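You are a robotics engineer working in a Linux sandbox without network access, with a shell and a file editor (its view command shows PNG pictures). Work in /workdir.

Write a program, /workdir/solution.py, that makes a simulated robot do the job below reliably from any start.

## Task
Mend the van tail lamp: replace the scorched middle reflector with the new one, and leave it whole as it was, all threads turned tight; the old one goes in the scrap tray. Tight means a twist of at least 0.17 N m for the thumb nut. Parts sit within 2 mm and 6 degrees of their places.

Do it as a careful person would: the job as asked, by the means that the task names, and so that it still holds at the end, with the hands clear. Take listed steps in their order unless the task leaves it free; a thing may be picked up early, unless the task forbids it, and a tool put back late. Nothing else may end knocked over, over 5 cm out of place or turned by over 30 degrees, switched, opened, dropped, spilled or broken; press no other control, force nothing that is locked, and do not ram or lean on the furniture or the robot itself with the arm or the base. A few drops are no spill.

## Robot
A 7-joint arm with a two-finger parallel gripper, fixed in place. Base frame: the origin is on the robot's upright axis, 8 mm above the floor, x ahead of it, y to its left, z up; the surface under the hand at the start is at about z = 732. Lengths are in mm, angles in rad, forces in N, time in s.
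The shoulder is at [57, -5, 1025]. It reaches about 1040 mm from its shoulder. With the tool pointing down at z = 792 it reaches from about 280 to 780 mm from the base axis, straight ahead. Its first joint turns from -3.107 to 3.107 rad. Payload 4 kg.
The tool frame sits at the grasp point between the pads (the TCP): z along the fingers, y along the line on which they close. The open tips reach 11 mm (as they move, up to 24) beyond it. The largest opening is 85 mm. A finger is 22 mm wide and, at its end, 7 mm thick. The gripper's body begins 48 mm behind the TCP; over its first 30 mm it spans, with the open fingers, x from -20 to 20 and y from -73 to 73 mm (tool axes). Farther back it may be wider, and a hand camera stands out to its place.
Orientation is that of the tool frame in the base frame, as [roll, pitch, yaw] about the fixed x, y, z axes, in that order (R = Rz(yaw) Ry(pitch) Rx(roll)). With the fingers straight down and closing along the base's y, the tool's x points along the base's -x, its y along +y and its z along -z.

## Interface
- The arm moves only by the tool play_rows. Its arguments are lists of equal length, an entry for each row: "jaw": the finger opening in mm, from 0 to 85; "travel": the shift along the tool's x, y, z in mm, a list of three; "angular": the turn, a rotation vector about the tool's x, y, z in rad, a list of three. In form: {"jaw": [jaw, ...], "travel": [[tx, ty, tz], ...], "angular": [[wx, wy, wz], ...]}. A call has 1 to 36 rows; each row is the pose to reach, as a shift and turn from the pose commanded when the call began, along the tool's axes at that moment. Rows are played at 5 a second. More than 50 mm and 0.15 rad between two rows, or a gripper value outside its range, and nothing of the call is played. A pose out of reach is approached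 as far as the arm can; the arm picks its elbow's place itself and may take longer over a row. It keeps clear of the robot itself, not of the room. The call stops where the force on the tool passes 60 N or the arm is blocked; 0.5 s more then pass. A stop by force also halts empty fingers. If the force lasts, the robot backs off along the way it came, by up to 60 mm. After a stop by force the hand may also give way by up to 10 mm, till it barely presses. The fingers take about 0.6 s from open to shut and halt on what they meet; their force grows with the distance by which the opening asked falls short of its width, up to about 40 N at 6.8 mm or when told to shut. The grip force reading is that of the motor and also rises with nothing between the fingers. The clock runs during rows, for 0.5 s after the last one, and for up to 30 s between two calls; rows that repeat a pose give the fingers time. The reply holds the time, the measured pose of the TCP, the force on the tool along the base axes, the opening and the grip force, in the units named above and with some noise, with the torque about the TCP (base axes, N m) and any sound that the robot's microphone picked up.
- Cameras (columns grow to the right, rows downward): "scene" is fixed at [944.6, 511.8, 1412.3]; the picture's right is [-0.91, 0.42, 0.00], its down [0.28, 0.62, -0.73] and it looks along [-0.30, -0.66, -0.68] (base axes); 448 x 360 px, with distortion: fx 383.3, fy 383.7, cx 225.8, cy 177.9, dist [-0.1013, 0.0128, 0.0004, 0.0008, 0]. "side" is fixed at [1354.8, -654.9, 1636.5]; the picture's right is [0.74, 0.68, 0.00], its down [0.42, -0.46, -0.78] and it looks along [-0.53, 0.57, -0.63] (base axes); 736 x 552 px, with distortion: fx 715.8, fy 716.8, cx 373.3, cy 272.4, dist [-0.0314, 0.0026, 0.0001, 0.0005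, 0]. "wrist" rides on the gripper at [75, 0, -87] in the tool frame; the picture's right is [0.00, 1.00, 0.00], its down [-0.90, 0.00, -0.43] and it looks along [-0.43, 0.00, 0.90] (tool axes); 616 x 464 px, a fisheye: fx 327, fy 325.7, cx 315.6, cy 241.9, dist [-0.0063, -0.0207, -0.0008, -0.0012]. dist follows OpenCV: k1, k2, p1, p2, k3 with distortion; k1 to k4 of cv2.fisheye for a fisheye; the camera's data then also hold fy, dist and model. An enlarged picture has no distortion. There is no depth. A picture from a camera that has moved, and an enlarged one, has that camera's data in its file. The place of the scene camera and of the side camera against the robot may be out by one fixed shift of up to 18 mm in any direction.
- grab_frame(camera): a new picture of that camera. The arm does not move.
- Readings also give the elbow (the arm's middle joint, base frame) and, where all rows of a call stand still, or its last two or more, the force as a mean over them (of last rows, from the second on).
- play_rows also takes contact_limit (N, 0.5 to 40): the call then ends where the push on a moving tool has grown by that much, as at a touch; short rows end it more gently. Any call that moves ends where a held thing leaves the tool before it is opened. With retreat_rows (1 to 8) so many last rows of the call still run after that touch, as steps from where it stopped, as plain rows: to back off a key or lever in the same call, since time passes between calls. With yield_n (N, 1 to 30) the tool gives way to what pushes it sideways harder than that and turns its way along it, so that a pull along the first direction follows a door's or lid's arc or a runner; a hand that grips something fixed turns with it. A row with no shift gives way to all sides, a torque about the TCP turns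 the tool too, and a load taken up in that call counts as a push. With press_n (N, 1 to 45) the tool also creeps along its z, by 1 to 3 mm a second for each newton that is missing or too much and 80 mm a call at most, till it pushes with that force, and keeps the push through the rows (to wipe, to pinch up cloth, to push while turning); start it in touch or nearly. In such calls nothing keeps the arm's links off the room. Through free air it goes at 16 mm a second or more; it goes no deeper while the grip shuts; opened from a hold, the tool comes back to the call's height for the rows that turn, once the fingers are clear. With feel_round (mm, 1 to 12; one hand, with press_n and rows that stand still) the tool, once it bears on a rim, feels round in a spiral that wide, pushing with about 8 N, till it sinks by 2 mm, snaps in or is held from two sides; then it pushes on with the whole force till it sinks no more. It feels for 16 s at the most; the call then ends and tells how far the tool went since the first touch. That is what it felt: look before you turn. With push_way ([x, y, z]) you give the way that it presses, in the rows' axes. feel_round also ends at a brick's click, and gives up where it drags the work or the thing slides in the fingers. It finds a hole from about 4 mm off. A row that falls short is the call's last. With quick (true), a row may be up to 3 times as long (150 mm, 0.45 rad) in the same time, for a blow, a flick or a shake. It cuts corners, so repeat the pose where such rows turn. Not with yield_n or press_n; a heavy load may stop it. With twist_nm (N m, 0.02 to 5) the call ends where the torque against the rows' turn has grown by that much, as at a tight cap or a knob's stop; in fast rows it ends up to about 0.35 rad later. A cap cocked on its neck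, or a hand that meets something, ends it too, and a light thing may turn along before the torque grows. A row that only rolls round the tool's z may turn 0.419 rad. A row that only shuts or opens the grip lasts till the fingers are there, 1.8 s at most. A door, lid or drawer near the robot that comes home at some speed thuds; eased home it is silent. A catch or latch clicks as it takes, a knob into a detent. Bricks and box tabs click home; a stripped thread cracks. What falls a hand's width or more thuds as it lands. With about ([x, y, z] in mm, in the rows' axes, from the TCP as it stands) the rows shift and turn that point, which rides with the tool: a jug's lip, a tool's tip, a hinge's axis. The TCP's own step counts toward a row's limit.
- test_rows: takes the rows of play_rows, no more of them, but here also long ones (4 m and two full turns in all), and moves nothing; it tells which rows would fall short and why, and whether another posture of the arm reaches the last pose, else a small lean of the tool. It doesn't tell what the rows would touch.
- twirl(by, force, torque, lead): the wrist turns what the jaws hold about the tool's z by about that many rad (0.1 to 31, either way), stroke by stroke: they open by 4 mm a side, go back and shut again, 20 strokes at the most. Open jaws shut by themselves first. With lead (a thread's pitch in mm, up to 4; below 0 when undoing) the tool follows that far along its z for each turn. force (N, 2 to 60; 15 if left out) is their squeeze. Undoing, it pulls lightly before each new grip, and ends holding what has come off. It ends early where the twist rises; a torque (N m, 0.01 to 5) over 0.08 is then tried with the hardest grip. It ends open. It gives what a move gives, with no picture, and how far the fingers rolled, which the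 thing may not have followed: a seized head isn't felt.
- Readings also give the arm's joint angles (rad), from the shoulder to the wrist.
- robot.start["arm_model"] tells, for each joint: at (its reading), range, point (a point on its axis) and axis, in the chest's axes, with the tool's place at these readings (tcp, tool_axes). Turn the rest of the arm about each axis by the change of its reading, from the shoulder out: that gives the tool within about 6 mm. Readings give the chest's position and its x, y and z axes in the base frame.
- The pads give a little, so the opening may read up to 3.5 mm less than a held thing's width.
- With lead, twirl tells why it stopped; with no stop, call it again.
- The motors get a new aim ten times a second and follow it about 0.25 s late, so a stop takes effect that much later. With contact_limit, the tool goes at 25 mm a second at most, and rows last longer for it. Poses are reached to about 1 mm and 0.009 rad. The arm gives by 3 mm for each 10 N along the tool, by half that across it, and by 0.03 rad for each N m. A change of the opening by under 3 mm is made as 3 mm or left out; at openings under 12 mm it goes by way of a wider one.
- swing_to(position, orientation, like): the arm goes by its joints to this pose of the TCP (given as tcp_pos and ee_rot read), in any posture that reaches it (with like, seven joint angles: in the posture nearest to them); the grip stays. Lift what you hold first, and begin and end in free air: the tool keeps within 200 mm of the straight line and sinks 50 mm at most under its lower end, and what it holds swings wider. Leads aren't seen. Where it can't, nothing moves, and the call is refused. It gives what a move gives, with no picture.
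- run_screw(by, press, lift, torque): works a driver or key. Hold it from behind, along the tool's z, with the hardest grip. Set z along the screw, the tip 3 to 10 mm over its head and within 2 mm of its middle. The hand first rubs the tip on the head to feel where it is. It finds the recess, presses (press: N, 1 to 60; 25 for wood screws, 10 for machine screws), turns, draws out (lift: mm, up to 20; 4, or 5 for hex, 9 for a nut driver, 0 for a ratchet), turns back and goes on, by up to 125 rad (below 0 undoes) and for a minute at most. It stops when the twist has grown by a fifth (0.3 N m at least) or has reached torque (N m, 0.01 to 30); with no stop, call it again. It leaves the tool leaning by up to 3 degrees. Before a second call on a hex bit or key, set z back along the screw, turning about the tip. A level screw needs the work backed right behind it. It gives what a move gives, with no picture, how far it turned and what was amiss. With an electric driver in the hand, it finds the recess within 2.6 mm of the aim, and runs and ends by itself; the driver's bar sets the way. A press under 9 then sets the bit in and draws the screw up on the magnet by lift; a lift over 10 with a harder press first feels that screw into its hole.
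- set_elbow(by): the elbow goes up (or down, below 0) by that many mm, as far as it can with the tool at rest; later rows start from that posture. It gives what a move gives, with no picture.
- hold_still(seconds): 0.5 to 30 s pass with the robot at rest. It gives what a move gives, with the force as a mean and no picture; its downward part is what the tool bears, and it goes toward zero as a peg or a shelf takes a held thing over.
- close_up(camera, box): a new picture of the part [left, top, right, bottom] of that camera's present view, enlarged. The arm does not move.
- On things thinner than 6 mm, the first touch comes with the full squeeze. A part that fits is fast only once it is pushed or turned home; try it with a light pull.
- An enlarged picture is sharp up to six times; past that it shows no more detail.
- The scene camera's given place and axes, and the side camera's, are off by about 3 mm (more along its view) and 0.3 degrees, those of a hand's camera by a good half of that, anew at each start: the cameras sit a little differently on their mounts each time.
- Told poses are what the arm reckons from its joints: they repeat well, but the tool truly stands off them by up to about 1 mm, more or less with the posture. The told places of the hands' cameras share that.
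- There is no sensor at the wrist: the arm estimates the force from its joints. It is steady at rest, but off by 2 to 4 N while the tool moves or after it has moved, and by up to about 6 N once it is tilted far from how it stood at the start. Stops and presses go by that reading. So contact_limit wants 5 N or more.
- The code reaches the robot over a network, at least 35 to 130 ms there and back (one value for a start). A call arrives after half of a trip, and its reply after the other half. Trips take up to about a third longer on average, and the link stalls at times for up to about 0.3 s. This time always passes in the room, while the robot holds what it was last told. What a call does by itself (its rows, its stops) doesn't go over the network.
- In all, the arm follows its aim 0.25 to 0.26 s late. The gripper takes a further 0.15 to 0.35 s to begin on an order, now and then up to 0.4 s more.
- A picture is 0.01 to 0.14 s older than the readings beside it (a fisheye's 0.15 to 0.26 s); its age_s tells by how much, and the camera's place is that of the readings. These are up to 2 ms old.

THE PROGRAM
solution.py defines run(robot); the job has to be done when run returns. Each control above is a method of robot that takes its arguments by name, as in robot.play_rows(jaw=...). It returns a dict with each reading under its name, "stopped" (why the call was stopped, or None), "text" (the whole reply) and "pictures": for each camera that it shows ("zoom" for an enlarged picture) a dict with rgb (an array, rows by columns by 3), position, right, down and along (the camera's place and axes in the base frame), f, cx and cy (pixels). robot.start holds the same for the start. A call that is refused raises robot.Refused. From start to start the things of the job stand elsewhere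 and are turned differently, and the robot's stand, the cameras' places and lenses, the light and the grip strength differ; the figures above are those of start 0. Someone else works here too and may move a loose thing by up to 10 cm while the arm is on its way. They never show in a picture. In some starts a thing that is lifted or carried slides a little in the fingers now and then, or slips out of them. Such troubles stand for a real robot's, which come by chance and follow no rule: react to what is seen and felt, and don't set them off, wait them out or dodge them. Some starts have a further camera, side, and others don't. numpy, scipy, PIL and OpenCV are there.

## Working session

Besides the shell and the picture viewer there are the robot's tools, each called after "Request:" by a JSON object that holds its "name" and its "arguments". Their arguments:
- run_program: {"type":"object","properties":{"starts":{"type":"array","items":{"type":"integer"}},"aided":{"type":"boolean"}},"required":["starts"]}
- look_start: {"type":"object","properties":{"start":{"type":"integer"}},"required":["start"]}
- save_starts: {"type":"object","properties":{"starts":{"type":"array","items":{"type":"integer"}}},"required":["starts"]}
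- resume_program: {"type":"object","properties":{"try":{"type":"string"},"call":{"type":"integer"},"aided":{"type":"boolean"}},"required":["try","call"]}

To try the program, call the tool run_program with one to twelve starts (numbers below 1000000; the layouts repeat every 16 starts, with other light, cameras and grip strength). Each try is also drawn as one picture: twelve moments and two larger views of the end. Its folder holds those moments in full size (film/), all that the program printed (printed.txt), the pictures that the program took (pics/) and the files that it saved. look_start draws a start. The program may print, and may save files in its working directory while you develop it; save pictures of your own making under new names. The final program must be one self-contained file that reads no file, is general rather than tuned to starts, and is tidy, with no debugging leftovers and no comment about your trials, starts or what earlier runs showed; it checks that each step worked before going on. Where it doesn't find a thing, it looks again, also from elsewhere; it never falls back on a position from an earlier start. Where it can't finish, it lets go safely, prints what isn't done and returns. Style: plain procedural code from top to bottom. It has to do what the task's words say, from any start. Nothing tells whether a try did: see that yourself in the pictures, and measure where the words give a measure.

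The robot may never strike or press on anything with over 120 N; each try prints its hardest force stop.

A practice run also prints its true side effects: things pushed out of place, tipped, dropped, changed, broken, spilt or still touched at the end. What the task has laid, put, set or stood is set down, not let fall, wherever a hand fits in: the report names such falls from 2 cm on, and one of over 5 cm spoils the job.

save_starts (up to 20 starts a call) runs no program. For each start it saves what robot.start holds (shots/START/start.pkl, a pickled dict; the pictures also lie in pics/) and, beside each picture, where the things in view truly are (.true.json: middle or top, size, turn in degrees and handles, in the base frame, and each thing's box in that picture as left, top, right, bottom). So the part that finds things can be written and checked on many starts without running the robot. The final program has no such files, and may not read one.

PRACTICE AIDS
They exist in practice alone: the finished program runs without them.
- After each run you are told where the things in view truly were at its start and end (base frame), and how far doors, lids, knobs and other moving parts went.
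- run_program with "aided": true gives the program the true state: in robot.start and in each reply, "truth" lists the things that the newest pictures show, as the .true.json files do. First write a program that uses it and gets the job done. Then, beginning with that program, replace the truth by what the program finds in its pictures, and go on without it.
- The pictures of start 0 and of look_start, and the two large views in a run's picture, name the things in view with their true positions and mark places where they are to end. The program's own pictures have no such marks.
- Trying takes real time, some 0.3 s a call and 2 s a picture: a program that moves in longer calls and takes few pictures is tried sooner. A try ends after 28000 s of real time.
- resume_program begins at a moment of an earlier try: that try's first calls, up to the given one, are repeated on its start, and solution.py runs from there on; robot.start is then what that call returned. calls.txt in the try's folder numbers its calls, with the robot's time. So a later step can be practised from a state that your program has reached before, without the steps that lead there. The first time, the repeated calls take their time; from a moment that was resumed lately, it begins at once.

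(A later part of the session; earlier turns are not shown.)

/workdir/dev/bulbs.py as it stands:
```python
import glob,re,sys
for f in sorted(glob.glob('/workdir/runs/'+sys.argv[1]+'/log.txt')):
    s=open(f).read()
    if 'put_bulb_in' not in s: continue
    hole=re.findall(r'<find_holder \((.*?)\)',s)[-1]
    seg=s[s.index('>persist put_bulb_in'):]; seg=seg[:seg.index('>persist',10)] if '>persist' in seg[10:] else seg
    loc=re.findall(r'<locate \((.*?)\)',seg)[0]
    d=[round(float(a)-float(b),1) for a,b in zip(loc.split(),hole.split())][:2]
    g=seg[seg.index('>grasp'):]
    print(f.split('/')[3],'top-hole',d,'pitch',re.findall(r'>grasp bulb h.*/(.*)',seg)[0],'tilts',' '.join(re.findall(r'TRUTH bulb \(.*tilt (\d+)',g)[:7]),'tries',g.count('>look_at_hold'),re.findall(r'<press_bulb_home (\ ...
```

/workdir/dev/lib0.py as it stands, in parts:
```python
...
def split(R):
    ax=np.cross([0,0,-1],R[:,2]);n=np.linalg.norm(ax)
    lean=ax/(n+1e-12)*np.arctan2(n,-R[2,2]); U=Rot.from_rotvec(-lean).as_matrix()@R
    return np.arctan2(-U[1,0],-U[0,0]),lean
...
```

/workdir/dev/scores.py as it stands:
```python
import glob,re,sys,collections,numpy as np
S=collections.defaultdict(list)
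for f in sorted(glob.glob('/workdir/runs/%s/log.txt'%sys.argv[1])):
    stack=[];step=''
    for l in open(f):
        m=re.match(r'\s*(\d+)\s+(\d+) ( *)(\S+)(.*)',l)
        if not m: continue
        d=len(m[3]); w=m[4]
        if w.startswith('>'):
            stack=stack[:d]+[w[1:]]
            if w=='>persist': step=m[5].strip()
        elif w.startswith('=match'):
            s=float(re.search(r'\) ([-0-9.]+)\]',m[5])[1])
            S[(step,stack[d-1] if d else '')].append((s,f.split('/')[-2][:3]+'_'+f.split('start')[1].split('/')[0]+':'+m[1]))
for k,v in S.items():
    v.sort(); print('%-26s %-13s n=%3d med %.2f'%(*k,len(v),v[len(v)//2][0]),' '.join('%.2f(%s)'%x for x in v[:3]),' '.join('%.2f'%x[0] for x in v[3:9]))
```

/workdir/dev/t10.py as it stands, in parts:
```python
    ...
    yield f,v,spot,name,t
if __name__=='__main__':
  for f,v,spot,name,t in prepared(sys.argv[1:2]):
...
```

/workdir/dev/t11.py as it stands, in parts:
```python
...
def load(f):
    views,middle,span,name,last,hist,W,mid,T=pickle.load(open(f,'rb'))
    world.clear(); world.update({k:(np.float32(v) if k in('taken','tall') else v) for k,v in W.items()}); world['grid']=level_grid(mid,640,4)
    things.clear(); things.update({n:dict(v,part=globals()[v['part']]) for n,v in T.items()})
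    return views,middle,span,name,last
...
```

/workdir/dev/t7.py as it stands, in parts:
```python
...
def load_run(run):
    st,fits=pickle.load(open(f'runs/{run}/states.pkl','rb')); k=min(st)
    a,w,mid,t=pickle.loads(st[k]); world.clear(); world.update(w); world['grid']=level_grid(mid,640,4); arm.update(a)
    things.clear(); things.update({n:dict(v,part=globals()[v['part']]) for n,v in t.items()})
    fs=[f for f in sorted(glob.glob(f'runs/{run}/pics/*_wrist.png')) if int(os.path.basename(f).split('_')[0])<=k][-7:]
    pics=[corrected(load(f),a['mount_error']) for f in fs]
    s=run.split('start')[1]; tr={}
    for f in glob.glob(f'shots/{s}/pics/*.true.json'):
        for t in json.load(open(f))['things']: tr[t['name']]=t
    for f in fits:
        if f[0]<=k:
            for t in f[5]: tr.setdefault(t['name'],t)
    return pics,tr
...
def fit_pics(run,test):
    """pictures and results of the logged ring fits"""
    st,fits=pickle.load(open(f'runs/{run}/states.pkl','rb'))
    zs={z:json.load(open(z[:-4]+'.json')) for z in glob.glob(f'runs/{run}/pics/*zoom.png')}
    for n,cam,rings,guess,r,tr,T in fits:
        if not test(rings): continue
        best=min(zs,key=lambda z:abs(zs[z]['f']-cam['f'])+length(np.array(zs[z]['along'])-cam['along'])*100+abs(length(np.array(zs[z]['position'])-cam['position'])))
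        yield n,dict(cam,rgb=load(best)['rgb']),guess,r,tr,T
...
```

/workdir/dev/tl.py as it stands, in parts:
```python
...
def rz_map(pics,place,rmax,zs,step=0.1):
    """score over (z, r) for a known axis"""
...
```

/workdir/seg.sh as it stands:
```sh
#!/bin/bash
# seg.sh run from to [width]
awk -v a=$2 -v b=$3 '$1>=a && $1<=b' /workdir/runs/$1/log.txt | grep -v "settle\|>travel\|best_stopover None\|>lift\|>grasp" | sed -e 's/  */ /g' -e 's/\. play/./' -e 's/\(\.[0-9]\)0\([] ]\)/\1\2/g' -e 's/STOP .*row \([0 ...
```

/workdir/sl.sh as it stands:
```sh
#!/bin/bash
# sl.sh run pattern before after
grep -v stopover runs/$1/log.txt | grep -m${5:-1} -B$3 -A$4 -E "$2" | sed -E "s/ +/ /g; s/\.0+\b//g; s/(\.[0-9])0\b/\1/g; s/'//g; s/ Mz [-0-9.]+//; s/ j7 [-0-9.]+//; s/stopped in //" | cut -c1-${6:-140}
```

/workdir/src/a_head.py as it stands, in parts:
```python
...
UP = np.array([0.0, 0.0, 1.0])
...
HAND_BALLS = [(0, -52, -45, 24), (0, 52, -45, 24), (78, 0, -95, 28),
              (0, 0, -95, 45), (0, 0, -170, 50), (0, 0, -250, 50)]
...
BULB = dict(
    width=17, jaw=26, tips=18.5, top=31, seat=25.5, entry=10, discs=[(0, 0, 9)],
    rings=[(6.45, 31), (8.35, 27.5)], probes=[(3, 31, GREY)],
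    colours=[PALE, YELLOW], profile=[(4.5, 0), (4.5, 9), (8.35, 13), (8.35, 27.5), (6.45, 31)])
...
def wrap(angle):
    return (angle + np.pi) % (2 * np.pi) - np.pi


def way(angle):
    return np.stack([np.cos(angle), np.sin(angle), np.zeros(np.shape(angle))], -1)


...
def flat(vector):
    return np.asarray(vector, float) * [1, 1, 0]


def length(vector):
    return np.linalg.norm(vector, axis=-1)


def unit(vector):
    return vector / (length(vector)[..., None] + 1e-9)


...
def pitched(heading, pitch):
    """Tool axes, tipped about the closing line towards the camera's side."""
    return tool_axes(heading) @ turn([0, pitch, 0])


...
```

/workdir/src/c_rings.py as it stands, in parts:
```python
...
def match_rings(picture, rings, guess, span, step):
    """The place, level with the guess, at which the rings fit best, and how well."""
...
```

```bash
cd /workdir && sed -i "s/elif w.startswith('=match'):/elif w.startswith('=match') and (w=='=match_in_depth' or stack[d-1]!='look_at_hold'):/" dev/scores.py && python3 dev/scores.py '033_*' | grep look_at_hold | cut -c1-150; python3 dev/scores.py '02[24]_*' | cut -c1-150; python3 dev/bulbs.py '033_*' | cut -c1-200
```

```text
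take_nut_off second nut    look_at_hold  n= 11 med 0.42 0.39(033_3000:79) 0.41(033_3005:80) 0.41(033_3010:79) 0.41 0.42 0.42 0.43 0.43 0.43
take_nut_off first nut     look_at_hold  n= 12 med 0.42 0.40(033_3005:126) 0.41(033_3003:125) 0.41(033_3004:128) 0.41 0.42 0.42 0.42 0.42 0.43
take_bezel_off bezel       look_at_hold  n= 12 med 0.44 0.34(033_3003:143) 0.41(033_3004:147) 0.41(033_3011:147) 0.42 0.44 0.44 0.44 0.44 0.45
take_off lens              look_at_hold  n= 12 med 0.33 0.29(033_3007:161) 0.31(033_3002:169) 0.31(033_3009:280) 0.31 0.32 0.32 0.33 0.34 0.35
take_off hood              look_at_hold  n= 12 med 0.48 0.39(033_3009:298) 0.46(033_3003:179) 0.46(033_3007:179) 0.46 0.47 0.48 0.48 0.48 0.48
take_bulb_out bulb         look_at_hold  n= 12 med 0.40 0.21(033_3010:209) 0.38(033_3000:213) 0.38(033_3004:217) 0.38 0.39 0.39 0.40 0.41 0.42
scrap old reflector        look_at_hold  n= 12 med 0.41 0.35(033_3000:234) 0.37(033_3005:243) 0.37(033_3009:351) 0.39 0.39 0.40 0.41 0.42 0.43
put_on new reflector       look_at_hold  n= 26 med 0.44 0.39(033_3003:254) 0.41(033_3011:278) 0.42(033_3001:285) 0.43 0.43 0.43 0.43 0.43 0.43
put_bulb_in bulb           look_at_hold  n= 21 med 0.38 0.23(033_3010:292) 0.33(033_3005:327) 0.34(033_3009:392) 0.36 0.37 0.37 0.37 0.37 0.38
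put_on hood                look_at_hold  n= 12 med 0.49 0.43(033_3003:305) 0.45(033_3007:298) 0.46(033_3009:422) 0.47 0.48 0.48 0.49 0.49 0.49
put_on lens                look_at_hold  n= 12 med 0.34 0.28(033_3003:322) 0.31(033_3005:377) 0.32(033_3007:315) 0.33 0.33 0.33 0.34 0.34 0.35
put_on bezel               look_at_hold  n= 10 med 0.45 0.39(033_3003:340) 0.41(033_3005:398) 0.42(033_3011:368) 0.45 0.45 0.45 0.46 0.46 0.46
put_nut_on first nut       look_at_hold  n= 10 med 0.43 0.39(033_3010:471) 0.41(033_3003:356) 0.42(033_3007:349) 0.43 0.43 0.43 0.44 0.45 0.45
put_nut_on second nut      look_at_hold  n= 10 med 0.45 0.42(033_3011:441) 0.43(033_3009:542) 0.44(033_3003:419) 0.44 0.44 0.45 0.45 0.45 0.45
                           measure_lamp  n=144 med 0.48 0.30(024_77:14) 0.32(022_2:14) 0.33(022_13:14) 0.33 0.33 0.34 0.34 0.34 0.35
take_off lens              locate        n= 23 med 0.43 0.38(022_11:169) 0.38(024_10011:154) 0.38(024_260:157) 0.39 0.40 0.41 0.41 0.42 0.42
take_off hood              locate        n= 23 med 0.57 0.50(024_7311:171) 0.55(022_13:197) 0.55(022_3:193) 0.55 0.55 0.56 0.56 0.56 0.57
take_bulb_out bulb         find_holder   n= 23 med 0.72 0.68(022_3:207) 0.69(022_12:201) 0.69(022_6:210) 0.70 0.70 0.70 0.70 0.71 0.71
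take_bulb_out bulb         locate        n= 46 med 0.51 0.47(022_13:247) 0.48(024_260:206) 0.48(024_555555:207) 0.49 0.49 0.49 0.49 0.49 0.49
take_bulb_out bulb         is_at         n= 23 med 0.48 0.42(024_31337:220) 0.42(024_600006:220) 0.43(024_818:220) 0.44 0.45 0.46 0.47 0.47 0.48
scrap old reflector        locate        n= 23 med 0.43 0.35(024_31337:229) 0.36(022_13:273) 0.37(022_5:254) 0.39 0.40 0.41 0.42 0.42 0.42
scrap old reflector        is_at         n= 23 med 0.51 0.48(022_12:259) 0.48(022_3:280) 0.48(022_9:269) 0.49 0.49 0.49 0.50 0.50 0.50
put_on new reflector       locate        n= 65 med 0.44 0.03(022_12:278) 0.05(022_12:278) 0.35(022_13:296) 0.36 0.37 0.38 0.38 0.38 0.39
put_on new reflector       is_at         n= 23 med 0.45 0.39(022_12:331) 0.41(022_2:334) 0.41(022_6:339) 0.42 0.42 0.42 0.44 0.44 0.44
put_bulb_in bulb           find_socket   n= 23 med 0.56 0.51(022_12:335) 0.51(022_6:343) 0.53(022_11:308) 0.53 0.54 0.54 0.55 0.55 0.56
put_bulb_in bulb           locate        n= 23 med 0.49 0.41(024_600006:290) 0.42(024_31337:289) 0.42(024_818:287) 0.44 0.45 0.46 0.46 0.46 0.47
put_on hood                locate        n= 25 med 0.62 0.01(022_6:391) 0.03(022_6:391) 0.57(022_6:397) 0.58 0.58 0.59 0.60 0.61 0.61
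put_on hood                is_at         n= 23 med 0.56 0.51(024_7311:314) 0.53(022_10:413) 0.53(022_11:364) 0.53 0.54 0.55 0.55 0.55 0.56
put_on lens                locate        n= 25 med 0.39 0.01(024_10011:314) 0.01(024_10011:314) 0.31(022_13:407) 0.35 0.35 0.36 0.36 0.36 0.37
put_on lens                is_at         n= 23 med 0.42 0.29(022_13:426) 0.36(022_11:381) 0.37(024_10011:334) 0.38 0.40 0.40 0.40 0.41 0.41
put_on bezel               locate        n= 57 med 0.39 0.11(022_10:485) 0.12(022_10:485) 0.23(024_260:373) 0.25 0.26 0.29 0.31 0.32 0.33
put_nut_on first nut (701.5 -158.0 0.0) locate        n=  1 med 0.45 0.45(022_1:440) 
put_nut_on second nut (710.8 85.9 0.0) locate        n=  1 med 0.45 0.45(022_1:523) 
put_on bezel               search_part   n=  5 med 0.38 0.27(022_10:505) 0.32(022_10:502) 0.38(024_260:383) 0.42 0.43
put_nut_on first nut (351.3 -593.3 0.0) locate        n=  1 med 0.43 0.43(022_11:411) 
put_nut_on second nut (506.3 -404.8 0.0) locate        n=  1 med 0.42 0.42(022_11:470) 
put_on new reflector       search_part   n=  1 med 0.43 0.43(022_12:280) 
put_nut_on first nut (741.2 222.9 0.0) locate        n=  1 med 0.40 0.40(022_12:451) 
put_nut_on second nut (761.3 -20.3 0.0) locate        n=  1 med 0.45 0.45(022_12:517) 
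put_nut_on first nut (736.9 64.8 0.0) locate        n=  1 med 0.43 0.43(022_13:469) 
put_nut_on second nut (745.9 -178.9 0.0) locate        n=  1 med 0.43 0.43(022_13:546) 
put_nut_on first nut (711.2 94.8 0.0) locate        n=  1 med 0.40 0.40(022_2:449) 
put_nut_on second nut (736.7 -147.7 0.0) locate        n=  1 med 0.44 0.44(022_2:532) 
put_nut_on first nut (696.9 -186.3 0.0) locate        n=  1 med 0.41 0.41(022_3:496) 
put_nut_on second nut (719.6 56.5 0.0) locate        n=  1 med 0.42 0.42(022_3:576) 
put_nut_on first nut (730.6 -159.7 0.0) locate        n=  1 med 0.44 0.44(022_4:450) 
put_nut_on second nut (754.4 83.3 0.0) locate        n=  1 med 0.45 0.45(022_4:515) 
put_nut_on first nut (719.0 181.1 0.0) locate        n=  1 med 0.42 0.42(022_5:444) 
put_nut_on second nut (740.7 -62.0 0.0) locate        n=  1 med 0.41 0.41(022_5:524) 
put_on hood                search_part   n=  1 med 0.64 0.64(022_6:393) 
put_nut_on first nut (699.6 225.3 0.0) locate        n=  1 med 0.40 0.40(022_6:452) 
put_nut_on second nut (722.4 -17.4 0.0) locate        n=  1 med 0.42 0.42(022_6:535) 
put_nut_on first nut (696.7 -276.2 0.0) locate        n=  1 med 0.42 0.42(022_7:469) 
put_nut_on second nut (719.6 -33.6 0.0) locate        n=  1 med 0.42 0.42(022_7:532) 
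put_nut_on first nut (689.6 -200.1 0.0) locate        n=  1 med 0.42 0.42(022_9:510) 
put_nut_on second nut (706.7 43.3 0.0) locate        n=  1 med 0.42 0.42(022_9:580) 
take_nut_off second nut (506.6 -404.4 0.0) look_at_hold  n=  1 med 0.45 0.45(024_10011:80) 
take_nut_off first nut (352.0 -593.2 0.0) look_at_hold  n=  1 med 0.40 0.40(024_10011:126) 
take_bezel_off bezel       look_at_hold  n= 19 med 0.45 0.39(024_123457:165) 0.42(024_123457:198) 0.42(024_4008:143) 0.43 0.43 0.43 0.44 0.44 0.44
take_off lens              look_at_hold  n= 11 med 0.33 0.29(024_10011:162) 0.31(024_77:181) 0.32(024_24012:163) 0.32 0.32 0.33 0.33 0.34 0.36
take_off hood              look_at_hold  n= 11 med 0.48 0.46(024_600006:183) 0.47(024_10011:180) 0.47(024_77:200) 0.48 0.48 0.48 0.49 0.49 0.50
take_bulb_out bulb         look_at_hold  n= 11 med 0.39 0.37(024_31337:214) 0.37(024_600006:214) 0.37(024_818:214) 0.38 0.38 0.39 0.40 0.40 0.41
scrap old reflector        look_at_hold  n= 11 med 0.42 0.35(024_77:256) 0.36(024_31337:237) 0.38(024_818:235) 0.41 0.42 0.42 0.43 0.43 0.43
put_on new reflector       look_at_hold  n= 20 med 0.45 0.41(024_10011:254) 0.41(024_600006:276) 0.42(024_31337:275) 0.43 0.43 0.44 0.44 0.44 0.44
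put_bulb_in bulb           look_at_hold  n= 15 med 0.38 0.32(024_600006:298) 0.34(024_24012:296) 0.34(024_31337:298) 0.34 0.35 0.36 0.36 0.38 0.38
put_on hood                look_at_hold  n= 11 med 0.48 0.43(024_7311:308) 0.45(024_10011:305) 0.47(024_600006:325) 0.48 0.48 0.48 0.49 0.50 0.50
put_on lens                search_part   n=  1 med 0.33 0.33(024_10011:316) 
put_on lens                look_at_hold  n= 11 med 0.35 0.29(024_10011:328) 0.31(024_260:346) 0.31(024_31337:344) 0.33 0.34 0.35 0.35 0.36 0.36
put_on bezel               look_at_hold  n= 12 med 0.47 0.31(024_10011:354) 0.41(024_31337:364) 0.42(024_10011:346) 0.45 0.46 0.46 0.47 0.48 0.48
put_nut_on first nut (352.0 -593.2 0.0) locate        n=  1 med 0.44 0.44(024_10011:366) 
put_nut_on first nut (352.0 -593.2 0.0) look_at_hold  n=  1 med 0.41 0.41(024_10011:374) 
put_nut_on second nut (506.6 -404.4 0.0) locate        n=  1 med 0.42 0.42(024_10011:427) 
put_nut_on second nut (506.6 -404.4 0.0) look_at_hold  n=  1 med 0.44 0.44(024_10011:435) 
take_nut_off second nut (710.4 86.3 0.0) look_at_hold  n=  1 med 0.39 0.39(024_123457:79) 
take_nut_off first nut (701.4 -157.6 0.0) look_at_hold  n=  1 med 0.43 0.43(024_123457:125) 
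take_nut_off second nut (761.9 -20.0 0.0) look_at_hold  n=  1 med 0.44 0.44(024_24012:79) 
take_nut_off first nut (741.6 222.9 0.0) look_at_hold  n=  1 med 0.41 0.41(024_24012:126) 
put_nut_on first nut (741.6 222.9 0.0) locate        n=  1 med 0.41 0.41(024_24012:368) 
put_nut_on first nut (741.6 222.9 0.0) look_at_hold  n=  1 med 0.42 0.42(024_24012:376) 
put_nut_on second nut (761.9 -20.0 0.0) locate        n=  1 med 0.44 0.44(024_24012:433) 
put_nut_on second nut (761.9 -20.0 0.0) look_at_hold  n=  1 med 0.45 0.45(024_24012:441) 
take_nut_off second nut (754.2 83.5 0.0) look_at_hold  n=  1 med 0.40 0.40(024_260:79) 
take_nut_off first nut (730.6 -159.4 0.0) look_at_hold  n=  1 med 0.45 0.45(024_260:125) 
take_nut_off second nut (707.0 42.9 0.0) look_at_hold  n=  1 med 0.41 0.41(024_31337:79) 
take_nut_off first nut (689.6 -200.4 0.0) look_at_hold  n=  1 med 0.41 0.41(024_31337:125) 
put_nut_on first nut (689.6 -200.4 0.0) locate        n=  1 med 0.42 0.42(024_31337:372) 
put_nut_on first nut (689.6 -200.4 0.0) look_at_hold  n=  1 med 0.46 0.46(024_31337:380) 
put_nut_on second nut (707.0 42.9 0.0) locate        n=  1 med 0.41 0.41(024_31337:438) 
put_nut_on second nut (707.0 42.9 0.0) look_at_hold  n=  2 med 0.44 0.43(024_31337:450) 0.44(024_31337:446) 
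take_nut_off second nut (712.9 110.6 0.0) look_at_hold  n=  1 med 0.44 0.44(024_4008:79) 
take_nut_off first nut (716.4 -133.3 0.0) look_at_hold  n=  1 med 0.42 0.42(024_4008:125) 
put_nut_on first nut (716.4 -133.3 0.0) locate        n=  1 med 0.41 0.41(024_4008:370) 
put_nut_on first nut (716.4 -133.3 0.0) look_at_hold  n=  1 med 0.46 0.46(024_4008:378) 
put_nut_on second nut (712.9 110.6 0.0) locate        n=  1 med 0.43 0.43(024_4008:428) 
put_nut_on second nut (712.9 110.6 0.0) look_at_hold  n=  1 med 0.45 0.45(024_4008:436) 
take_nut_off second nut (719.6 55.7 0.0) look_at_hold  n=  1 med 0.44 0.44(024_555555:79) 
take_nut_off first nut (696.8 -186.9 0.0) look_at_hold  n=  1 med 0.48 0.48(024_555555:127) 
put_nut_on first nut (696.8 -186.9 0.0) locate        n=  1 med 0.44 0.44(024_555555:371) 
put_nut_on first nut (696.8 -186.9 0.0) look_at_hold  n=  1 med 0.48 0.48(024_555555:380) 
put_nut_on second nut (719.6 55.7 0.0) locate        n=  1 med 0.45 0.45(024_555555:425) 
put_nut_on second nut (719.6 55.7 0.0) look_at_hold  n=  1 med 0.45 0.45(024_555555:433) 
take_nut_off second nut (723.0 -17.5 0.0) look_at_hold  n=  1 med 0.44 0.44(024_600006:79) 
take_nut_off first nut (700.0 225.3 0.0) look_at_hold  n=  1 med 0.41 0.41(024_600006:125) 
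put_nut_on first nut (700.0 225.3 0.0) locate        n=  1 med 0.39 0.39(024_600006:369) 
put_nut_on first nut (700.0 225.3 0.0) look_at_hold  n=  1 med 0.43 0.43(024_600006:377) 
put_nut_on second nut (723.0 -17.5 0.0) locate        n=  1 med 0.42 0.42(024_600006:426) 
put_nut_on second nut (723.0 -17.5 0.0) look_at_hold  n=  1 med 0.46 0.46(024_600006:434) 
take_nut_off second nut (443.2 -478.5 0.0) look_at_hold  n=  1 med 0.42 0.42(024_7311:79) 
take_nut_off first nut (262.8 -643.0 0.0) look_at_hold  n=  1 med 0.42 0.42(024_7311:125) 
put_nut_on first nut (262.8 -643.0 0.0) locate        n=  1 med 0.41 0.41(024_7311:352) 
put_nut_on first nut (262.8 -643.0 0.0) look_at_hold  n=  1 med 0.44 0.44(024_7311:360) 
put_nut_on second nut (443.2 -478.5 0.0) locate        n=  1 med 0.42 0.42(024_7311:406) 
put_nut_on second nut (443.2 -478.5 0.0) look_at_hold  n=  1 med 0.44 0.44(024_7311:414) 
take_nut_off second nut (745.7 -179.4 0.0) look_at_hold  n=  1 med 0.42 0.42(024_77:80) 
take_nut_off first nut (737.0 64.1 0.0) look_at_hold  n=  1 med 0.41 0.41(024_77:126) 
put_nut_on first nut (737.0 64.1 0.0) locate        n=  2 med 0.41 0.40(024_77:403) 0.41(024_77:394) 
put_nut_on first nut (737.0 64.1 0.0) look_at_hold  n=  1 med 0.46 0.46(024_77:411) 
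put_nut_on second nut (745.7 -179.4 0.0) locate        n=  1 med 0.41 0.41(024_77:464) 
put_nut_on second nut (745.7 -179.4 0.0) look_at_hold  n=  1 med 0.47 0.47(024_77:472) 
take_nut_off second nut (736.7 -148.2 0.0) look_at_hold  n=  1 med 0.42 0.42(024_818:79) 
take_nut_off first nut (711.4 94.5 0.0) look_at_hold  n=  1 med 0.42 0.42(024_818:125) 
put_nut_on first nut (711.4 94.5 0.0) locate        n=  1 med 0.41 0.41(024_818:373) 
put_nut_on first nut (711.4 94.5 0.0) look_at_hold  n=  1 med 0.46 0.46(024_818:381) 
put_nut_on second nut (736.7 -148.2 0.0) locate        n=  3 med 0.10 0.05(024_818:430) 0.10(024_818:430) 0.45(024_818:436) 
put_nut_on second nut (736.7 -148.2 0.0) search_part   n=  1 med 0.44 0.44(024_818:432) 
put_nut_on second nut (736.7 -148.2 0.0) look_at_hold  n=  1 med 0.48 0.48(024_818:444) 
take_nut_off second nut (748.1 63.2 0.0) look_at_hold  n=  1 med 0.42 0.42(024_90010:79) 
take_nut_off first nut (746.2 -180.7 0.0) look_at_hold  n=  1 med 0.47 0.47(024_90010:130) 
put_nut_on first nut (746.2 -180.7 0.0) locate        n=  1 med 0.49 0.49(024_90010:382) 
put_nut_on first nut (746.2 -180.7 0.0) look_at_hold  n=  1 med 0.47 0.47(024_90010:391) 
put_nut_on second nut (748.1 63.2 0.0) locate        n=  1 med 0.43 0.43(024_90010:456) 
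put_nut_on second nut (748.1 63.2 0.0) look_at_hold  n=  1 med 0.45 0.45(024_90010:464) 
033_start3000 top-hole [0.6, -0.1] pitch 0.000 tilts 1 1 1 1 1 1 tries 1 ['True']
033_start3001 top-hole [0.7, 0.4] pitch 0.000 tilts 2 2 2 2 2 1 tries 1 ['True']
033_start3002 top-hole [1.4, 0.5] pitch 0.000 tilts 2 2 2 2 2 2 1 tries 2 ['True']
033_start3003 top-hole [0.6, -0.5] pitch 0.200 tilts 3 3 3 3 3 3 tries 1 ['True']
033_start3004 top-hole [1.5, 0.3] pitch 0.000 tilts 3 3 3 2 2 2 1 tries 2 ['True']
033_start3005 top-hole [0.4, 0.7] pitch 0.000 tilts 3 3 3 3 3 3 tries 1 ['True']
033_start3006 top-hole [-0.7, -0.4] pitch 0.200 tilts 3 3 4 4 4 4 2 tries 7 ['True']
033_start3007 top-hole [0.3, -0.4] pitch 0.240 tilts 1 1 1 1 1 1 tries 1 ['True']
033_start3008 top-hole [0.6, 0.6] pitch 0.000 tilts 1 1 1 1 1 0 4 tries 1 ['True']
033_start3009 top-hole [0.9, 0.2] pitch 0.000 tilts 3 3 3 3 3 2 tries 1 ['True']
033_start3010 top-hole [2.5, 1.7] pitch 0.000 tilts 81 82 81 81 81 88 87 tries 2 ['False', 'True']
033_start3011 top-hole [1.3, 0.0] pitch 0.000 tilts 3 3 3 3 3 2 tries 1 ['True']
```

```bash
cd /workdir && cat > /tmp/v.py <<'E'
exec(open('/workdir/dev/t7.py').read())
for r in sorted(glob.glob('runs/033_*')):
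    st,fits=pickle.load(open(r+'/states.pkl','rb'))
    out=[];last=None
    for n,cam,rings,guess,res,tr,T in fits:
        if rings==BULB['rings'] and n!=last:
            b=[t for t in tr if t['name']=='bulb' and length(flat(t['centre']-res[0]))<15]
            if b: out.append('%d'%b[0]['tilt']); last=n; ex=b[0]
    print(r[-4:],' '.join(out))
print(ex)
E
python3 /tmp/v.py; ./sl.sh 033_start3006 "persist put_bulb_in" 0 75 1 110 | grep -E "hold \(|conta=6|TRUTH|<locate|<find_s"
```

```text
3000 0 0 1 2 2 1
3001 0 0 1 3 3 2
3002 0 0 0 3 3 2 2
3003 0 0 0 3 3 3
3004 0 0 0 3 3 2 2
3005 0 0 0 3 3 3
3006 0 0 1 3 3 4 4 4 4 2 2 0 1
3007 0 0 0 0 0 1
3008 0 0 1 1 1 1
3009 0 0 0 3 3 3
3010 0 72 73 81 81 81 0 0
3011 0 0 0 3 3 3
{'name': 'bulb', 'centre': [707.0, -66.0, 802.0], 'size': [17.0, 17.0, 31.0], 'yaw': 83.0, 'tilt': 3, 'foot_top_z': [786.0, 818.0]}
 259 510 <find_socket (671.6 -136.9 0)
 263 514 <locate (728.4 -362.3 7)h2.65
 266 519 hold (-8.6 -0 44.3)
 267 521 TRUTH bulb (728 -362 44.2) yaw -117 tilt 3
 268 522 TRUTH bulb (728 -361 79.2) yaw -117 tilt 3
 269 524 TRUTH bulb (672 -136 78.2) yaw -101 tilt 4
 270 526 TRUTH bulb (672 -137 68.2) yaw -101 tilt 4
 271 526 hold (-8.8 0 45)
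 272 527 TRUTH bulb (672 -137 56.2) yaw -101 tilt 4
 273 529 . play 10 conta=6 (670.9 -137.1 78.2) e (-0.3 -0.1 11.5) h2.920/0.201 F [-0.3 0 0] w 16.7 g 43.9 STOP
 273 529 TRUTH bulb (672 -137 48.2) yaw -101 tilt 4
 275 531 hold (-8.8 0 44.9)
 277 534 . play 10 conta=6 (671.1 -136.9 78.5) e (-0.3 0 11.7) h2.921/0.201 F [-0.6 -0.2 1.3] w 16.7 g 43.9 ST
 279 536 hold (-9.4 0 45.8)
 281 539 . play 10 conta=6 (672.8 -137.5 78.7) e (0.1 -0.4 10.9) h2.921/0.201 F [-0.4 0.1 0.7] w 16.7 g 44 STO
 283 541 hold (-9.3 0 45.5)
 285 544 . play 10 conta=6 (670.1 -136.5 76.6) e (-0.6 0.1 9.3) h2.921/0.201 F [-0.8 -0.6 0.8] w 16.7 g 43.9 S
 287 546 hold (-9.3 0 45.5)
 289 550 . play 10 conta=6 (672 -138.3 78.8) e (0.5 -0.5 11.3) h2.921/0.201 F [0.2 0.6 1] w 16.7 g 43.3 STOP r
 291 551 hold (-9.3 0 45.5)
 293 555 . play 10 conta=6 (672.1 -135.9 78) e (0.3 0.2 10.6) h2.920/0.199 F [-0.4 0 0.9] w 16.7 g 43.9 STOP r
 294 557 TRUTH bulb (672 -136 78.2) yaw -99 tilt 2
 295 559 TRUTH bulb (559 -257 78.2) yaw -144 tilt 2
```

```bash
cd /workdir && cat > /tmp/v.py <<'E'
exec(open('/workdir/dev/t7.py').read())
data=[]
for r in sorted(glob.glob('runs/033_*')+glob.glob('runs/024_*')):
    run=os.path.basename(r)
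    holds={int(l.split()[0]) for l in open(r+'/log.txt') if '=match_in_depth' in l}
    d={}
    for n,pic,guess,res,tr,T in fit_pics(run,lambda rings:rings==BULB['rings']):
        b=[t for t in tr if t['name']=='bulb' and length(flat(t['centre']-res[0]))<15]
        if n in holds and b: d[n]=(run,n,pic,res,b[0])
    data+=list(d.values())
pickle.dump(data,open('/tmp/bulbs.pkl','wb'))
up=[d for d in data if d[4]['tilt']==0]
print(len(data),len(up))
zs=np.arange(-1,20,0.5)
for d in up[:10]:
    print(d[0][-5:],round(float(np.degrees(np.arccos(-unit(d[3][0]-d[2]['position'])[2])))),[(float(a),b,c) for a,b,c in rz_map([d[2]],d[3][0],9,zs)[:5]])
E
python3 /tmp/v.py
```

```text
59 12
rt260 29 [(4.4, 11.0, 0.65), (5.5, 11.0, 0.52), (8.5, 15.0, 0.5), (5.0, 10.0, 0.32), (4.9, 12.0, 0.3)]
55555 31 [(8.4, 15.0, 0.43), (4.5, 11.5, 0.42), (5.3, 11.0, 0.37), (5.6, 11.5, 0.36), (5.0, 10.5, 0.28)]
00006 30 [(4.4, 11.0, 0.62), (5.4, 11.0, 0.53), (8.4, 15.0, 0.44), (4.3, 3.5, 0.33), (4.9, 10.0, 0.31)]
art77 30 [(4.4, 11.0, 0.58), (5.5, 11.0, 0.48), (8.4, 15.0, 0.44), (4.3, 3.0, 0.32), (4.8, 9.5, 0.26)]
t3002 30 [(4.4, 11.0, 0.59), (8.5, 15.0, 0.52), (5.4, 11.0, 0.5), (4.3, 3.5, 0.3), (4.9, 10.0, 0.28)]
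t3003 21 [(4.4, 10.5, 0.71), (5.5, 10.5, 0.59), (8.5, 14.5, 0.59), (5.0, 9.0, 0.31), (1.2, 19.0, 0.27)]
t3004 30 [(4.4, 11.0, 0.78), (5.5, 11.0, 0.54), (8.4, 15.0, 0.51), (4.4, 3.5, 0.34), (8.1, 15.5, 0.34)]
t3005 29 [(4.3, 11.0, 0.46), (8.4, 15.0, 0.43), (5.4, 11.0, 0.4), (4.9, 10.0, 0.29)]
t3007 19 [(4.4, 10.5, 0.66), (8.5, 14.5, 0.48), (5.5, 11.0, 0.45), (5.0, 9.0, 0.3), (7.5, 17.0, 0.27)]
t3009 30 [(4.4, 11.0, 0.63), (5.5, 11.0, 0.5), (8.4, 15.0, 0.46), (1.6, 10.0, 0.32), (4.9, 10.0, 0.32)]
```

```bash
cd /workdir && cat > /tmp/v.py <<'E'
exec(open('/workdir/dev/t7.py').read())
data=pickle.load(open('/tmp/bulbs.pkl','rb'))
neck=[(4.4,10.9),(5.45,10.9),(8.45,14.9)]
out=[]
for run,n,pic,res,t in sorted(data,key=lambda d:d[4]['tilt']):
    p,s=match_rings(pic,neck,res[0],2.5,0.15)
    x=-unit(flat(pic['along'])); y=np.cross(-UP,x)
    d=p-res[0]
    out.append('%s:%d t%d (%.1f %.1f) %.0f° s%.2f'%(run[-4:],n,t['tilt'],d@x,d@y,np.degrees(length(d)/17),s))
for i in range(0,len(out),3): print(' | '.join(out[i:i+3]))
E
python3 /tmp/v.py
```

```text
t260:214 t0 (-0.0 0.1) 0° s0.52 | 5555:215 t0 (-0.2 -0.2) 1° s0.51 | 0006:214 t0 (-0.2 0.0) 1° s0.49
rt77:232 t0 (0.0 0.0) 0° s0.53 | 3002:218 t0 (-0.1 -0.1) 1° s0.54 | 3003:210 t0 (0.2 0.0) 1° s0.48
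3004:217 t0 (-0.0 0.0) 0° s0.49 | 3005:219 t0 (-0.2 0.1) 1° s0.52 | 3007:209 t0 (0.1 -0.0) 0° s0.49
3009:329 t0 (-0.1 0.1) 0° s0.50 | 3010:381 t0 (-0.2 -0.0) 1° s0.52 | 3011:216 t0 (0.1 -0.0) 0° s0.46
4012:213 t1 (-0.2 -0.4) 2° s0.52 | t260:301 t1 (-0.2 -0.4) 2° s0.51 | 4008:296 t1 (0.1 -0.3) 1° s0.52
7311:209 t1 (0.1 -0.0) 0° s0.51 | t818:214 t1 (0.0 0.3) 1° s0.50 | 0010:219 t1 (-0.1 0.3) 1° s0.49
3000:213 t1 (0.1 -0.4) 1° s0.50 | 3000:304 t1 (0.3 -0.3) 1° s0.49 | 3001:223 t1 (-0.2 -0.2) 1° s0.50
3006:210 t1 (-0.0 0.2) 1° s0.51 | 3006:320 t1 (-0.1 -0.1) 0° s0.49 | 3007:271 t1 (0.3 0.1) 1° s0.46
3008:215 t1 (0.1 -0.2) 1° s0.52 | 3008:299 t1 (-0.6 -0.2) 2° s0.47 | 0011:211 t2 (-0.2 0.5) 2° s0.46
t260:297 t2 (-0.9 -0.5) 4° s0.49 | 1337:214 t2 (0.4 -0.6) 2° s0.42 | 4008:212 t2 (0.3 -0.4) 2° s0.48
0006:298 t2 (0.4 0.6) 2° s0.42 | 3001:307 t2 (-0.8 -0.2) 3° s0.48 | 3002:304 t2 (-1.0 -0.1) 3° s0.48
3002:308 t2 (-0.8 -0.0) 3° s0.50 | 3004:301 t2 (-0.7 -0.2) 3° s0.50 | 3004:305 t2 (-0.8 -0.2) 3° s0.48
3006:287 t2 (0.7 0.4) 3° s0.43 | 3006:291 t2 (0.7 0.4) 3° s0.46 | 0011:276 t3 (-0.7 -0.6) 3° s0.42
4012:296 t3 (-1.2 0.4) 4° s0.46 | 1337:298 t3 (0.7 -0.6) 3° s0.39 | 5555:298 t3 (-1.4 0.0) 5° s0.47
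7311:271 t3 (0.9 0.1) 3° s0.45 | 7311:275 t3 (0.9 0.1) 3° s0.43 | 7311:279 t3 (0.8 0.1) 3° s0.47
7311:283 t3 (0.8 0.1) 3° s0.45 | rt77:318 t3 (-1.1 0.1) 4° s0.47 | t818:295 t3 (0.1 -0.9) 3° s0.45
0010:306 t3 (-0.7 0.8) 4° s0.46 | 3003:276 t3 (-0.2 1.0) 3° s0.46 | 3005:327 t3 (0.2 0.9) 3° s0.43
3009:392 t3 (-0.8 -0.5) 3° s0.45 | 3011:300 t3 (-0.8 -0.6) 3° s0.45 | 3006:271 t4 (1.3 -0.1) 4° s0.40
3006:275 t4 (1.2 -0.2) 4° s0.42 | 3006:279 t4 (1.3 -0.1) 4° s0.40 | 3006:283 t4 (0.6 0.0) 2° s0.45
3010:209 t73 (-1.2 0.5) 5° s0.17 | 3010:292 t81 (1.3 0.7) 5° s0.24
```

```bash
cd /workdir && ./seg.sh 033_start3002 165 177 140 | grep -v "match\|hold"; grep -h "TRUTH.*\(leaf\|sheet\|instr\)" runs/033_start3002/log.txt runs/033_start3009/log.txt runs/033_start3010/log.txt | sed -E "s/ +/ /g"; python3 - <<'E'
import json,glob
for t in json.load(open(glob.glob('/workdir/shots/10/pics/*scene.true.json')[0]))['things']:
    if t['size'][2]>60 : print({k:v for k,v in t.items() if k!='box'})
E
```

```text
 165 371 . 2 (746.9 -57.8 108.0) e (-0.0 0.4 0.0) h1.564/0.002 F [-1.7 1.8 -0.6] Mz -0.01 w 46.4 g 49.2 j7 -1.53 
 165 371 TRUTH lamp lens (747.0 -119.0 47.4) yaw 90.0 tilt 0
 165 371 TRUTH lamp lens (747.0 -59.0 93.4) yaw 90.0 tilt 0
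 165 371 TRUTH lamp lens (748.0 1.0 47.4) yaw 90.0 tilt 0
 165 371 =best_stopover [(718.9 -234.0 108.0) 1.56] 
 166 373 . 6 (719.1 -233.0 106.9) e (0.2 1.0 -1.1) h1.566/0.003 F [-2.9 -0.2 -0.6] Mz -0.03 w 46.4 g 48.8 j7 -1.26 
 166 373 TRUTH lamp lens (719.0 -234.0 92.4) yaw 90.0 tilt 0
 167 375 . 9 (450.8 -251.2 108.4) e (-0.1 -1.3 0.4) h1.564/0.002 F [-2.7 1.5 1.2] Mz -0.08 w 46.4 g 48.8 j7 -1.12 
 167 375 TRUTH lamp lens (747.0 -119.0 47.4) yaw 90.0 tilt 0
 167 375 TRUTH lamp lens (451.0 -252.0 93.4) yaw 90.0 tilt 0
 167 375 TRUTH lamp lens (748.0 1.0 47.4) yaw 90.0 tilt 0
 167 375 >lower LENS (450.9 -250.3 0.0) h1.564/0.000
 168 377 . 8 (451.2 -249.8 55.6) e (0.3 0.1 -1.0) h1.564/0.000 F [-2.62 0.46 1.71] Mz 0.03 w 46.4 g 48.2 j7 -1.13 
 168 377 TRUTH lamp lens (452.0 -251.0 40.4) yaw 90.0 tilt 0
 169 377 TRUTH lamp lens (747.0 -119.0 47.4) yaw 90.0 tilt 0
 170 380 . 3 (451.3 -249.9 42.8) e (0.4 -0.0 -1.1) h1.564/0.000 F [-1.4 0.0 1.9] Mz 0.03 w 46.4 g 48.8 j7 -1.13 
 170 380 TRUTH lamp lens (451.0 -251.0 28.4) yaw 90.0 tilt 0
 170 380 TRUTH lamp lens (748.0 1.0 47.4) yaw 90.0 tilt 0
 171 383 . 10 conta=6.0 (451.7 -250.4 30.3) e (0.7 -0.5 6.7) h1.564/0.000 F [-1.2 -0.8 1.1] Mz -0.03 w 46.4 g 49.1 j7 -1.14 STOP10 the force
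 171 383 TRUTH lamp lens (452.0 -251.0 15.4) yaw 90.0 tilt 0
 172 384 . 1 (451.7 -250.4 30.3) e (0.7 -0.5 -0.0) h1.564/0.000 F [-1.13 -0.94 1.15] Mz -0.03 w 61.9 g 0.1 j7 -1.14 
 172 384 TRUTH lamp lens (747.0 -119.0 47.4) yaw 90.0 tilt 0
 173 385 . 3 (451.7 -250.4 60.3) e (0.7 -0.5 -0.0) h1.564/0.002 F [-2.8 0.3 0.5] Mz -0.15 w 61.9 g 0.1 j7 -1.12 
 173 385 >persist take_off hood
 173 385 >parking_place hood
 174 386 . 3 (451.4 -250.2 107.8) e (0.2 -0.2 -0.2) h1.564/0.002 F [-0.5 0.3 1.7] Mz 0.0 w 61.9 g 0.1 j7 -1.1 
 174 386 =best_stopover [(731.1 -178.2 108.0) 1.56] 
 175 389 . 10 (731.3 -177.0 108.7) e (0.2 1.2 0.7) h1.566/0.002 F [-2.6 -0.5 1.3] Mz -0.03 w 61.9 g 0.0 j7 -1.34 
 175 389 TRUTH leaflet (516.0 37.0 131.4) yaw 99.0 tilt 0
 176 393 . 15 (689.6 293.4 108.7) e (-1.3 -0.3 0.7) h1.565/0.003 F [-2.2 0.1 0.9] Mz 0.03 w 85.1 g 0.1 j7 -2.04 
 177 393 <parking_place [(690.9 293.7 0.0) 1.56]
 177 393 >locate hood
 1 0 TRUTH leaflet (511.0 31.0 133.0) yaw 98.00 tilt 0
 175 389 TRUTH leaflet (516.0 37.0 131.4) yaw 99.00 tilt 0
 1 0 TRUTH leaflet (403.0 -22.0 126.0) yaw 76.00 tilt 0
 161 340 TRUTH leaflet (443.0 -14.0 133.0) yaw 85.00 tilt 0
 263 587 TRUTH leaflet (441.0 -16.0 133.0) yaw 86.00 tilt 0
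 1 0 TRUTH leaflet (396.0 -78.0 133.0) yaw 92.00 tilt 0
 339 639 TRUTH leaflet (398.0 -80.0 132.0) yaw 92.00 tilt 0Traceback (most recent call last):
  File "<stdin>", line 3, in <module>
IndexError: list index out of range
```

```bash
cd /workdir && cat > dev/clear.py <<'E'
exec(open('/workdir/dev/t7.py').read())
def talls(run):
    st,fits=pickle.load(open(f'runs/{run}/states.pkl','rb')); tr={}
    for f in fits:
        for t in f[5]:
            if 'size' in t and 'centre' in t and t['size'][2]>50 and 'lamp' not in t['name']: tr.setdefault(t['name'],t)
    return tr,fits[-1][6]
def dist(t,T,p):
    a=np.radians(t['yaw']); c=np.array(t['centre'])-[0,0,T]; u,v=way(a),way(a+np.pi/2); s=np.array(t['size'])/2
    if t['name']=='leaflet':
        if v@c>0: v=-v
        w=unit(v*s[1]+UP*s[2]); R=np.array([u,w,np.cross(u,w)]); s=np.array([s[0],np.hypot(s[1],s[2]),2])
    else: R=np.array([u,v,UP])
    return length(np.maximum(abs((p-c)@R.T)-s,0))
def poses(run):
    out=[]
    for l in open(f'runs/{run}/log.txt'):
        m=re.match(r'\s*(\d+)\s+\d+\s+\. \w+ .*?\(([-\d.]+) ([-\d.]+) ([-\d.]+)\) e .*?h([-\d.]+)/([\d.]+).* w ([\d.]+)',l)
        if m: out.append([float(x) for x in m.groups()])
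    return np.array(out)
B=np.array(HAND_BALLS+[(0,45,0,12),(0,-45,0,12)],float)
if __name__=='__main__':
  for r in sorted(glob.glob('runs/'+sys.argv[1])):
    run=os.path.basename(r); tr,T=talls(run); P=poses(run); res=[]
    for a,b in zip(P[6:-1],P[7:]):
        if max(a[5],b[5])>0.6: continue
        s=np.linspace(0,1,15)[:,None]; d=b-a; d[4]=wrap(d[4]); q=a+s*d
        F=np.array([pitched(h,p) for h,p in q[:,4:6]]); pts=q[:,None,1:4]+B[:,:3]@np.swapaxes(F,1,2)
        for t in tr.values():
            g=dist(t,T,pts)-B[:,3]; res.append((g.min(),int(b[0]),t['name'][:6],int(g.min(0).argmin())))
    res.sort(); print(run,' '.join('%.0f@%d:%s/%d'%x for x in res[:6]))
  print({k:v['size'] for k,v in tr.items()})
E
python3 dev/clear.py '033_*'; ./sl.sh 033_start3009 "TRUTH leaflet \(443" 14 1 1 150
```

```text
033_start3000 26@263:leafle/3 26@264:leafle/3 26@265:leafle/3 33@262:leafle/3 34@146:leafle/6 34@147:leafle/6
033_start3001 15@137:leafle/0 18@135:leafle/0 23@130:leafle/0 23@131:leafle/0 23@132:leafle/0 27@129:leafle/0
033_start3002 9@175:leafle/3 10@343:leafle/4 10@345:leafle/4 10@174:leafle/4 10@168:leafle/4 10@349:leafle/4
033_start3003 23@222:leafle/2 27@241:leafle/2 27@242:leafle/2 27@232:leafle/2 27@233:leafle/2 38@239:leafle/2
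033_start3004 39@187:leafle/0 39@188:leafle/0 39@190:leafle/0 39@189:leafle/0 39@332:leafle/0 39@331:leafle/0
033_start3005 22@370:leafle/3 22@371:leafle/3 22@372:leafle/3 22@172:leafle/3 22@173:leafle/3 23@171:leafle/3
033_start3006 44@229:leafle/2 52@239:leafle/2 56@221:leafle/2 59@238:leafle/2 60@230:leafle/2 66@218:leafle/2
033_start3007 44@228:leafle/2 52@229:leafle/2 52@237:leafle/2 52@238:leafle/2 55@220:leafle/2 65@235:leafle/2
033_start3008 44@361:leafle/1 44@362:leafle/1 44@149:leafle/1 44@150:leafle/1 44@360:leafle/1 45@148:leafle/6
033_start3009 37@536:leafle/7 37@537:leafle/7 37@538:leafle/7 47@300:leafle/6 47@301:leafle/6 47@302:leafle/6
033_start3010 29@449:leafle/6 29@450:leafle/6 30@451:leafle/6 32@438:leafle/6 32@439:leafle/6 32@146:leafle/6
033_start3011 36@129:leafle/7 36@130:leafle/7 36@131:leafle/7 36@379:leafle/7 36@380:leafle/7 36@381:leafle/7
{'leaflet': [420.0, 193.0, 265.0], 'parts box': [200.0, 120.0, 100.0], 'spray can': [65.0, 65.0, 200.0]}
 156 328 . play 13 (597.9 24.3 108.3) e (0.5 -0.2 0.3) h-0.901/0.005 F [-0.19 0.2 0.89] w 85.1 g 0.1 
 157 328 =spots [(565.4 44.5 6) (557.4 64.5 78) (561.4 16.5 78)] []
 157 328 =fit (563.4 43.7 5.2) tilt 179.37 score 0.44
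 157 328 <pose_at [(563.4 43.7 5.2) (0 0 -1)]
 157 328 <find_fallen [(563.4 43.7 5.2) (0 0 -1)]
 157 328 >roomy_place second nut (563.4 43.7 5.2)
 157 328 <roomy_place [(577.4 -91.5 0) 4.54]
 157 328 >travel (568 33 25) h-1.168/0.910 35
 158 332 . play 1 (622.4 28.7 107.7) e (-0.4 -0 -0.3) h-1.030/0.008 F [0.3 0.7 0.4] w 85.1 g 0 
 159 334 . play 8 (567.7 33 108.7) e (-0.3 0 0.7) h-1.167/0.911 F [1 0 1] w 35 g 0.1 
 160 338 . play 17 conta=8 (569 32.4 29.4) e (1.1 -0.6 4.4) h-1.166/0.911 F [1.1 1.6 0.2] w 35 g 0.1 STOP row 17: the force on the tool changed by as 
 161 340 . play 1 (568 33 29.6) e (0.1 0 0.2) h-1.166/0.911 F [1.33 0.55 0.57] w 23.2 g 51.8 
 161 340 TRUTH thumb nut (701 -158 51) yaw 88 tilt 0
 161 340 TRUTH thumb nut (564 44 7) yaw 42 tilt 180
 161 340 TRUTH leaflet (443 -14 133) yaw 85 tilt 0
 161 340 hold (-12.2 -0 24.1)
```

```bash
cd /workdir && sed -n '150,162p' runs/033_start3009/calls.txt | cut -c1-200; ./seg.sh 033_start3009 147 158 150 | grep -v "TRUTH\|spots"; python3 - <<'E'
from PIL import Image
import glob
fs=sorted(glob.glob('/workdir/runs/033_start3009/film/*')); print(fs)
a=Image.open('/workdir/runs/033_start3002/pics/000_scene.png').resize((896,720)); 
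b=glob.glob('/workdir/runs/033_start300[0-9]/pics/000_side.png')[0]; b=Image.open(b)
m=Image.new('RGB',(896+736,720)); m.paste(a,(0,0)); m.paste(b,(896,0)); m.resize((1224,540)).save('/tmp/a.png')
E
```

```text
150 318.0 s play_rows
151 318.1 s close_up
152 321.0 s play_rows
153 321.1 s close_up
154 324.3 s play_rows
155 324.3 s close_up
156 327.5 s play_rows
157 327.6 s close_up
158 331.5 s play_rows
159 334.0 s play_rows
160 338.2 s play_rows
161 339.7 s play_rows
162 341.3 s play_rows
 147 311 . 4 (661.1 150.1 309.7) e (-0.4 -0.3 -0.3) h-2.899/0.006 F [0.7 0.0 0.7] Mz -0.09 w 85.1 g 0.0 j7 -0.12 
 148 315 . 17 (598.0 24.1 310.5) e (0.6 -0.4 0.5) h0.992/0.004 F [1.8 1.2 1.4] Mz -0.12 w 85.1 g 0.2 j7 -2.17 
 149 317 . 7 (597.5 25.0 107.3) e (0.1 0.5 -0.7) h0.990/0.003 F [0.4 -2.2 -0.8] Mz -0.13 w 85.1 g 0.1 j7 -2.17 
 150 318 . 3 (597.3 24.5 108.1) e (-0.1 0.0 0.1) h0.990/0.002 F [0.05 -2.44 -0.61] Mz -0.13 w 85.1 g 0.1 j7 -2.17 
 152 321 . 12 (597.0 24.0 108.1) e (-0.4 -0.5 0.1) h2.437/0.004 F [2.29 0.55 0.3] Mz -0.26 w 85.1 g 0.0 j7 -0.96 
 154 324 . 13 (597.5 24.1 108.5) e (0.1 -0.4 0.5) h-2.345/0.004 F [1.11 -0.53 -1.05] Mz -0.06 w 85.1 g 0.1 j7 0.3 
 156 328 . 13 (597.9 24.3 108.3) e (0.5 -0.2 0.3) h-0.901/0.005 F [-0.19 0.2 0.89] Mz -0.03 w 85.1 g 0.1 j7 1.57 
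 157 328 =fit (563.4 43.7 5.2) tilt 179.37 score 0.44
 157 328 <pose_at [(563.4 43.7 5.2) (0.0 0.0 -1.0)]
 157 328 <find_fallen [(563.4 43.7 5.2) (0.0 0.0 -1.0)]
 157 328 >roomy_place second nut (563.4 43.7 5.2)
 157 328 <roomy_place [(577.4 -91.5 0.0) 4.54]
 157 328 =best_stopover [(622.8 28.7 108.0) -1.03] 
 158 332 . 1 (622.4 28.7 107.7) e (-0.4 -0.0 -0.3) h-1.030/0.008 F [0.3 0.7 0.4] Mz -0.2 w 85.1 g 0.0 j7 1.5 
['/workdir/runs/033_start3009/film/00_0s.png', '/workdir/runs/033_start3009/film/01_43s.png', '/workdir/runs/033_start3009/film/02_95s.png', '/workdir/runs/033_start3009/film/03_138s.png', '/workdir/runs/033_start3009/film/04_206s.png', '/workdir/runs/033_start3009/film/05_289s.png', '/workdir/runs/033_start3009/film/06_454s.png', '/workdir/runs/033_start3009/film/07_623s.png', '/workdir/runs/033_start3009/film/08_770s.png', '/workdir/runs/033_start3009/film/09_904s.png', '/workdir/runs/033_start3009/film/10_1128s.png', '/workdir/runs/033_start3009/film/11_1268s.png']
```

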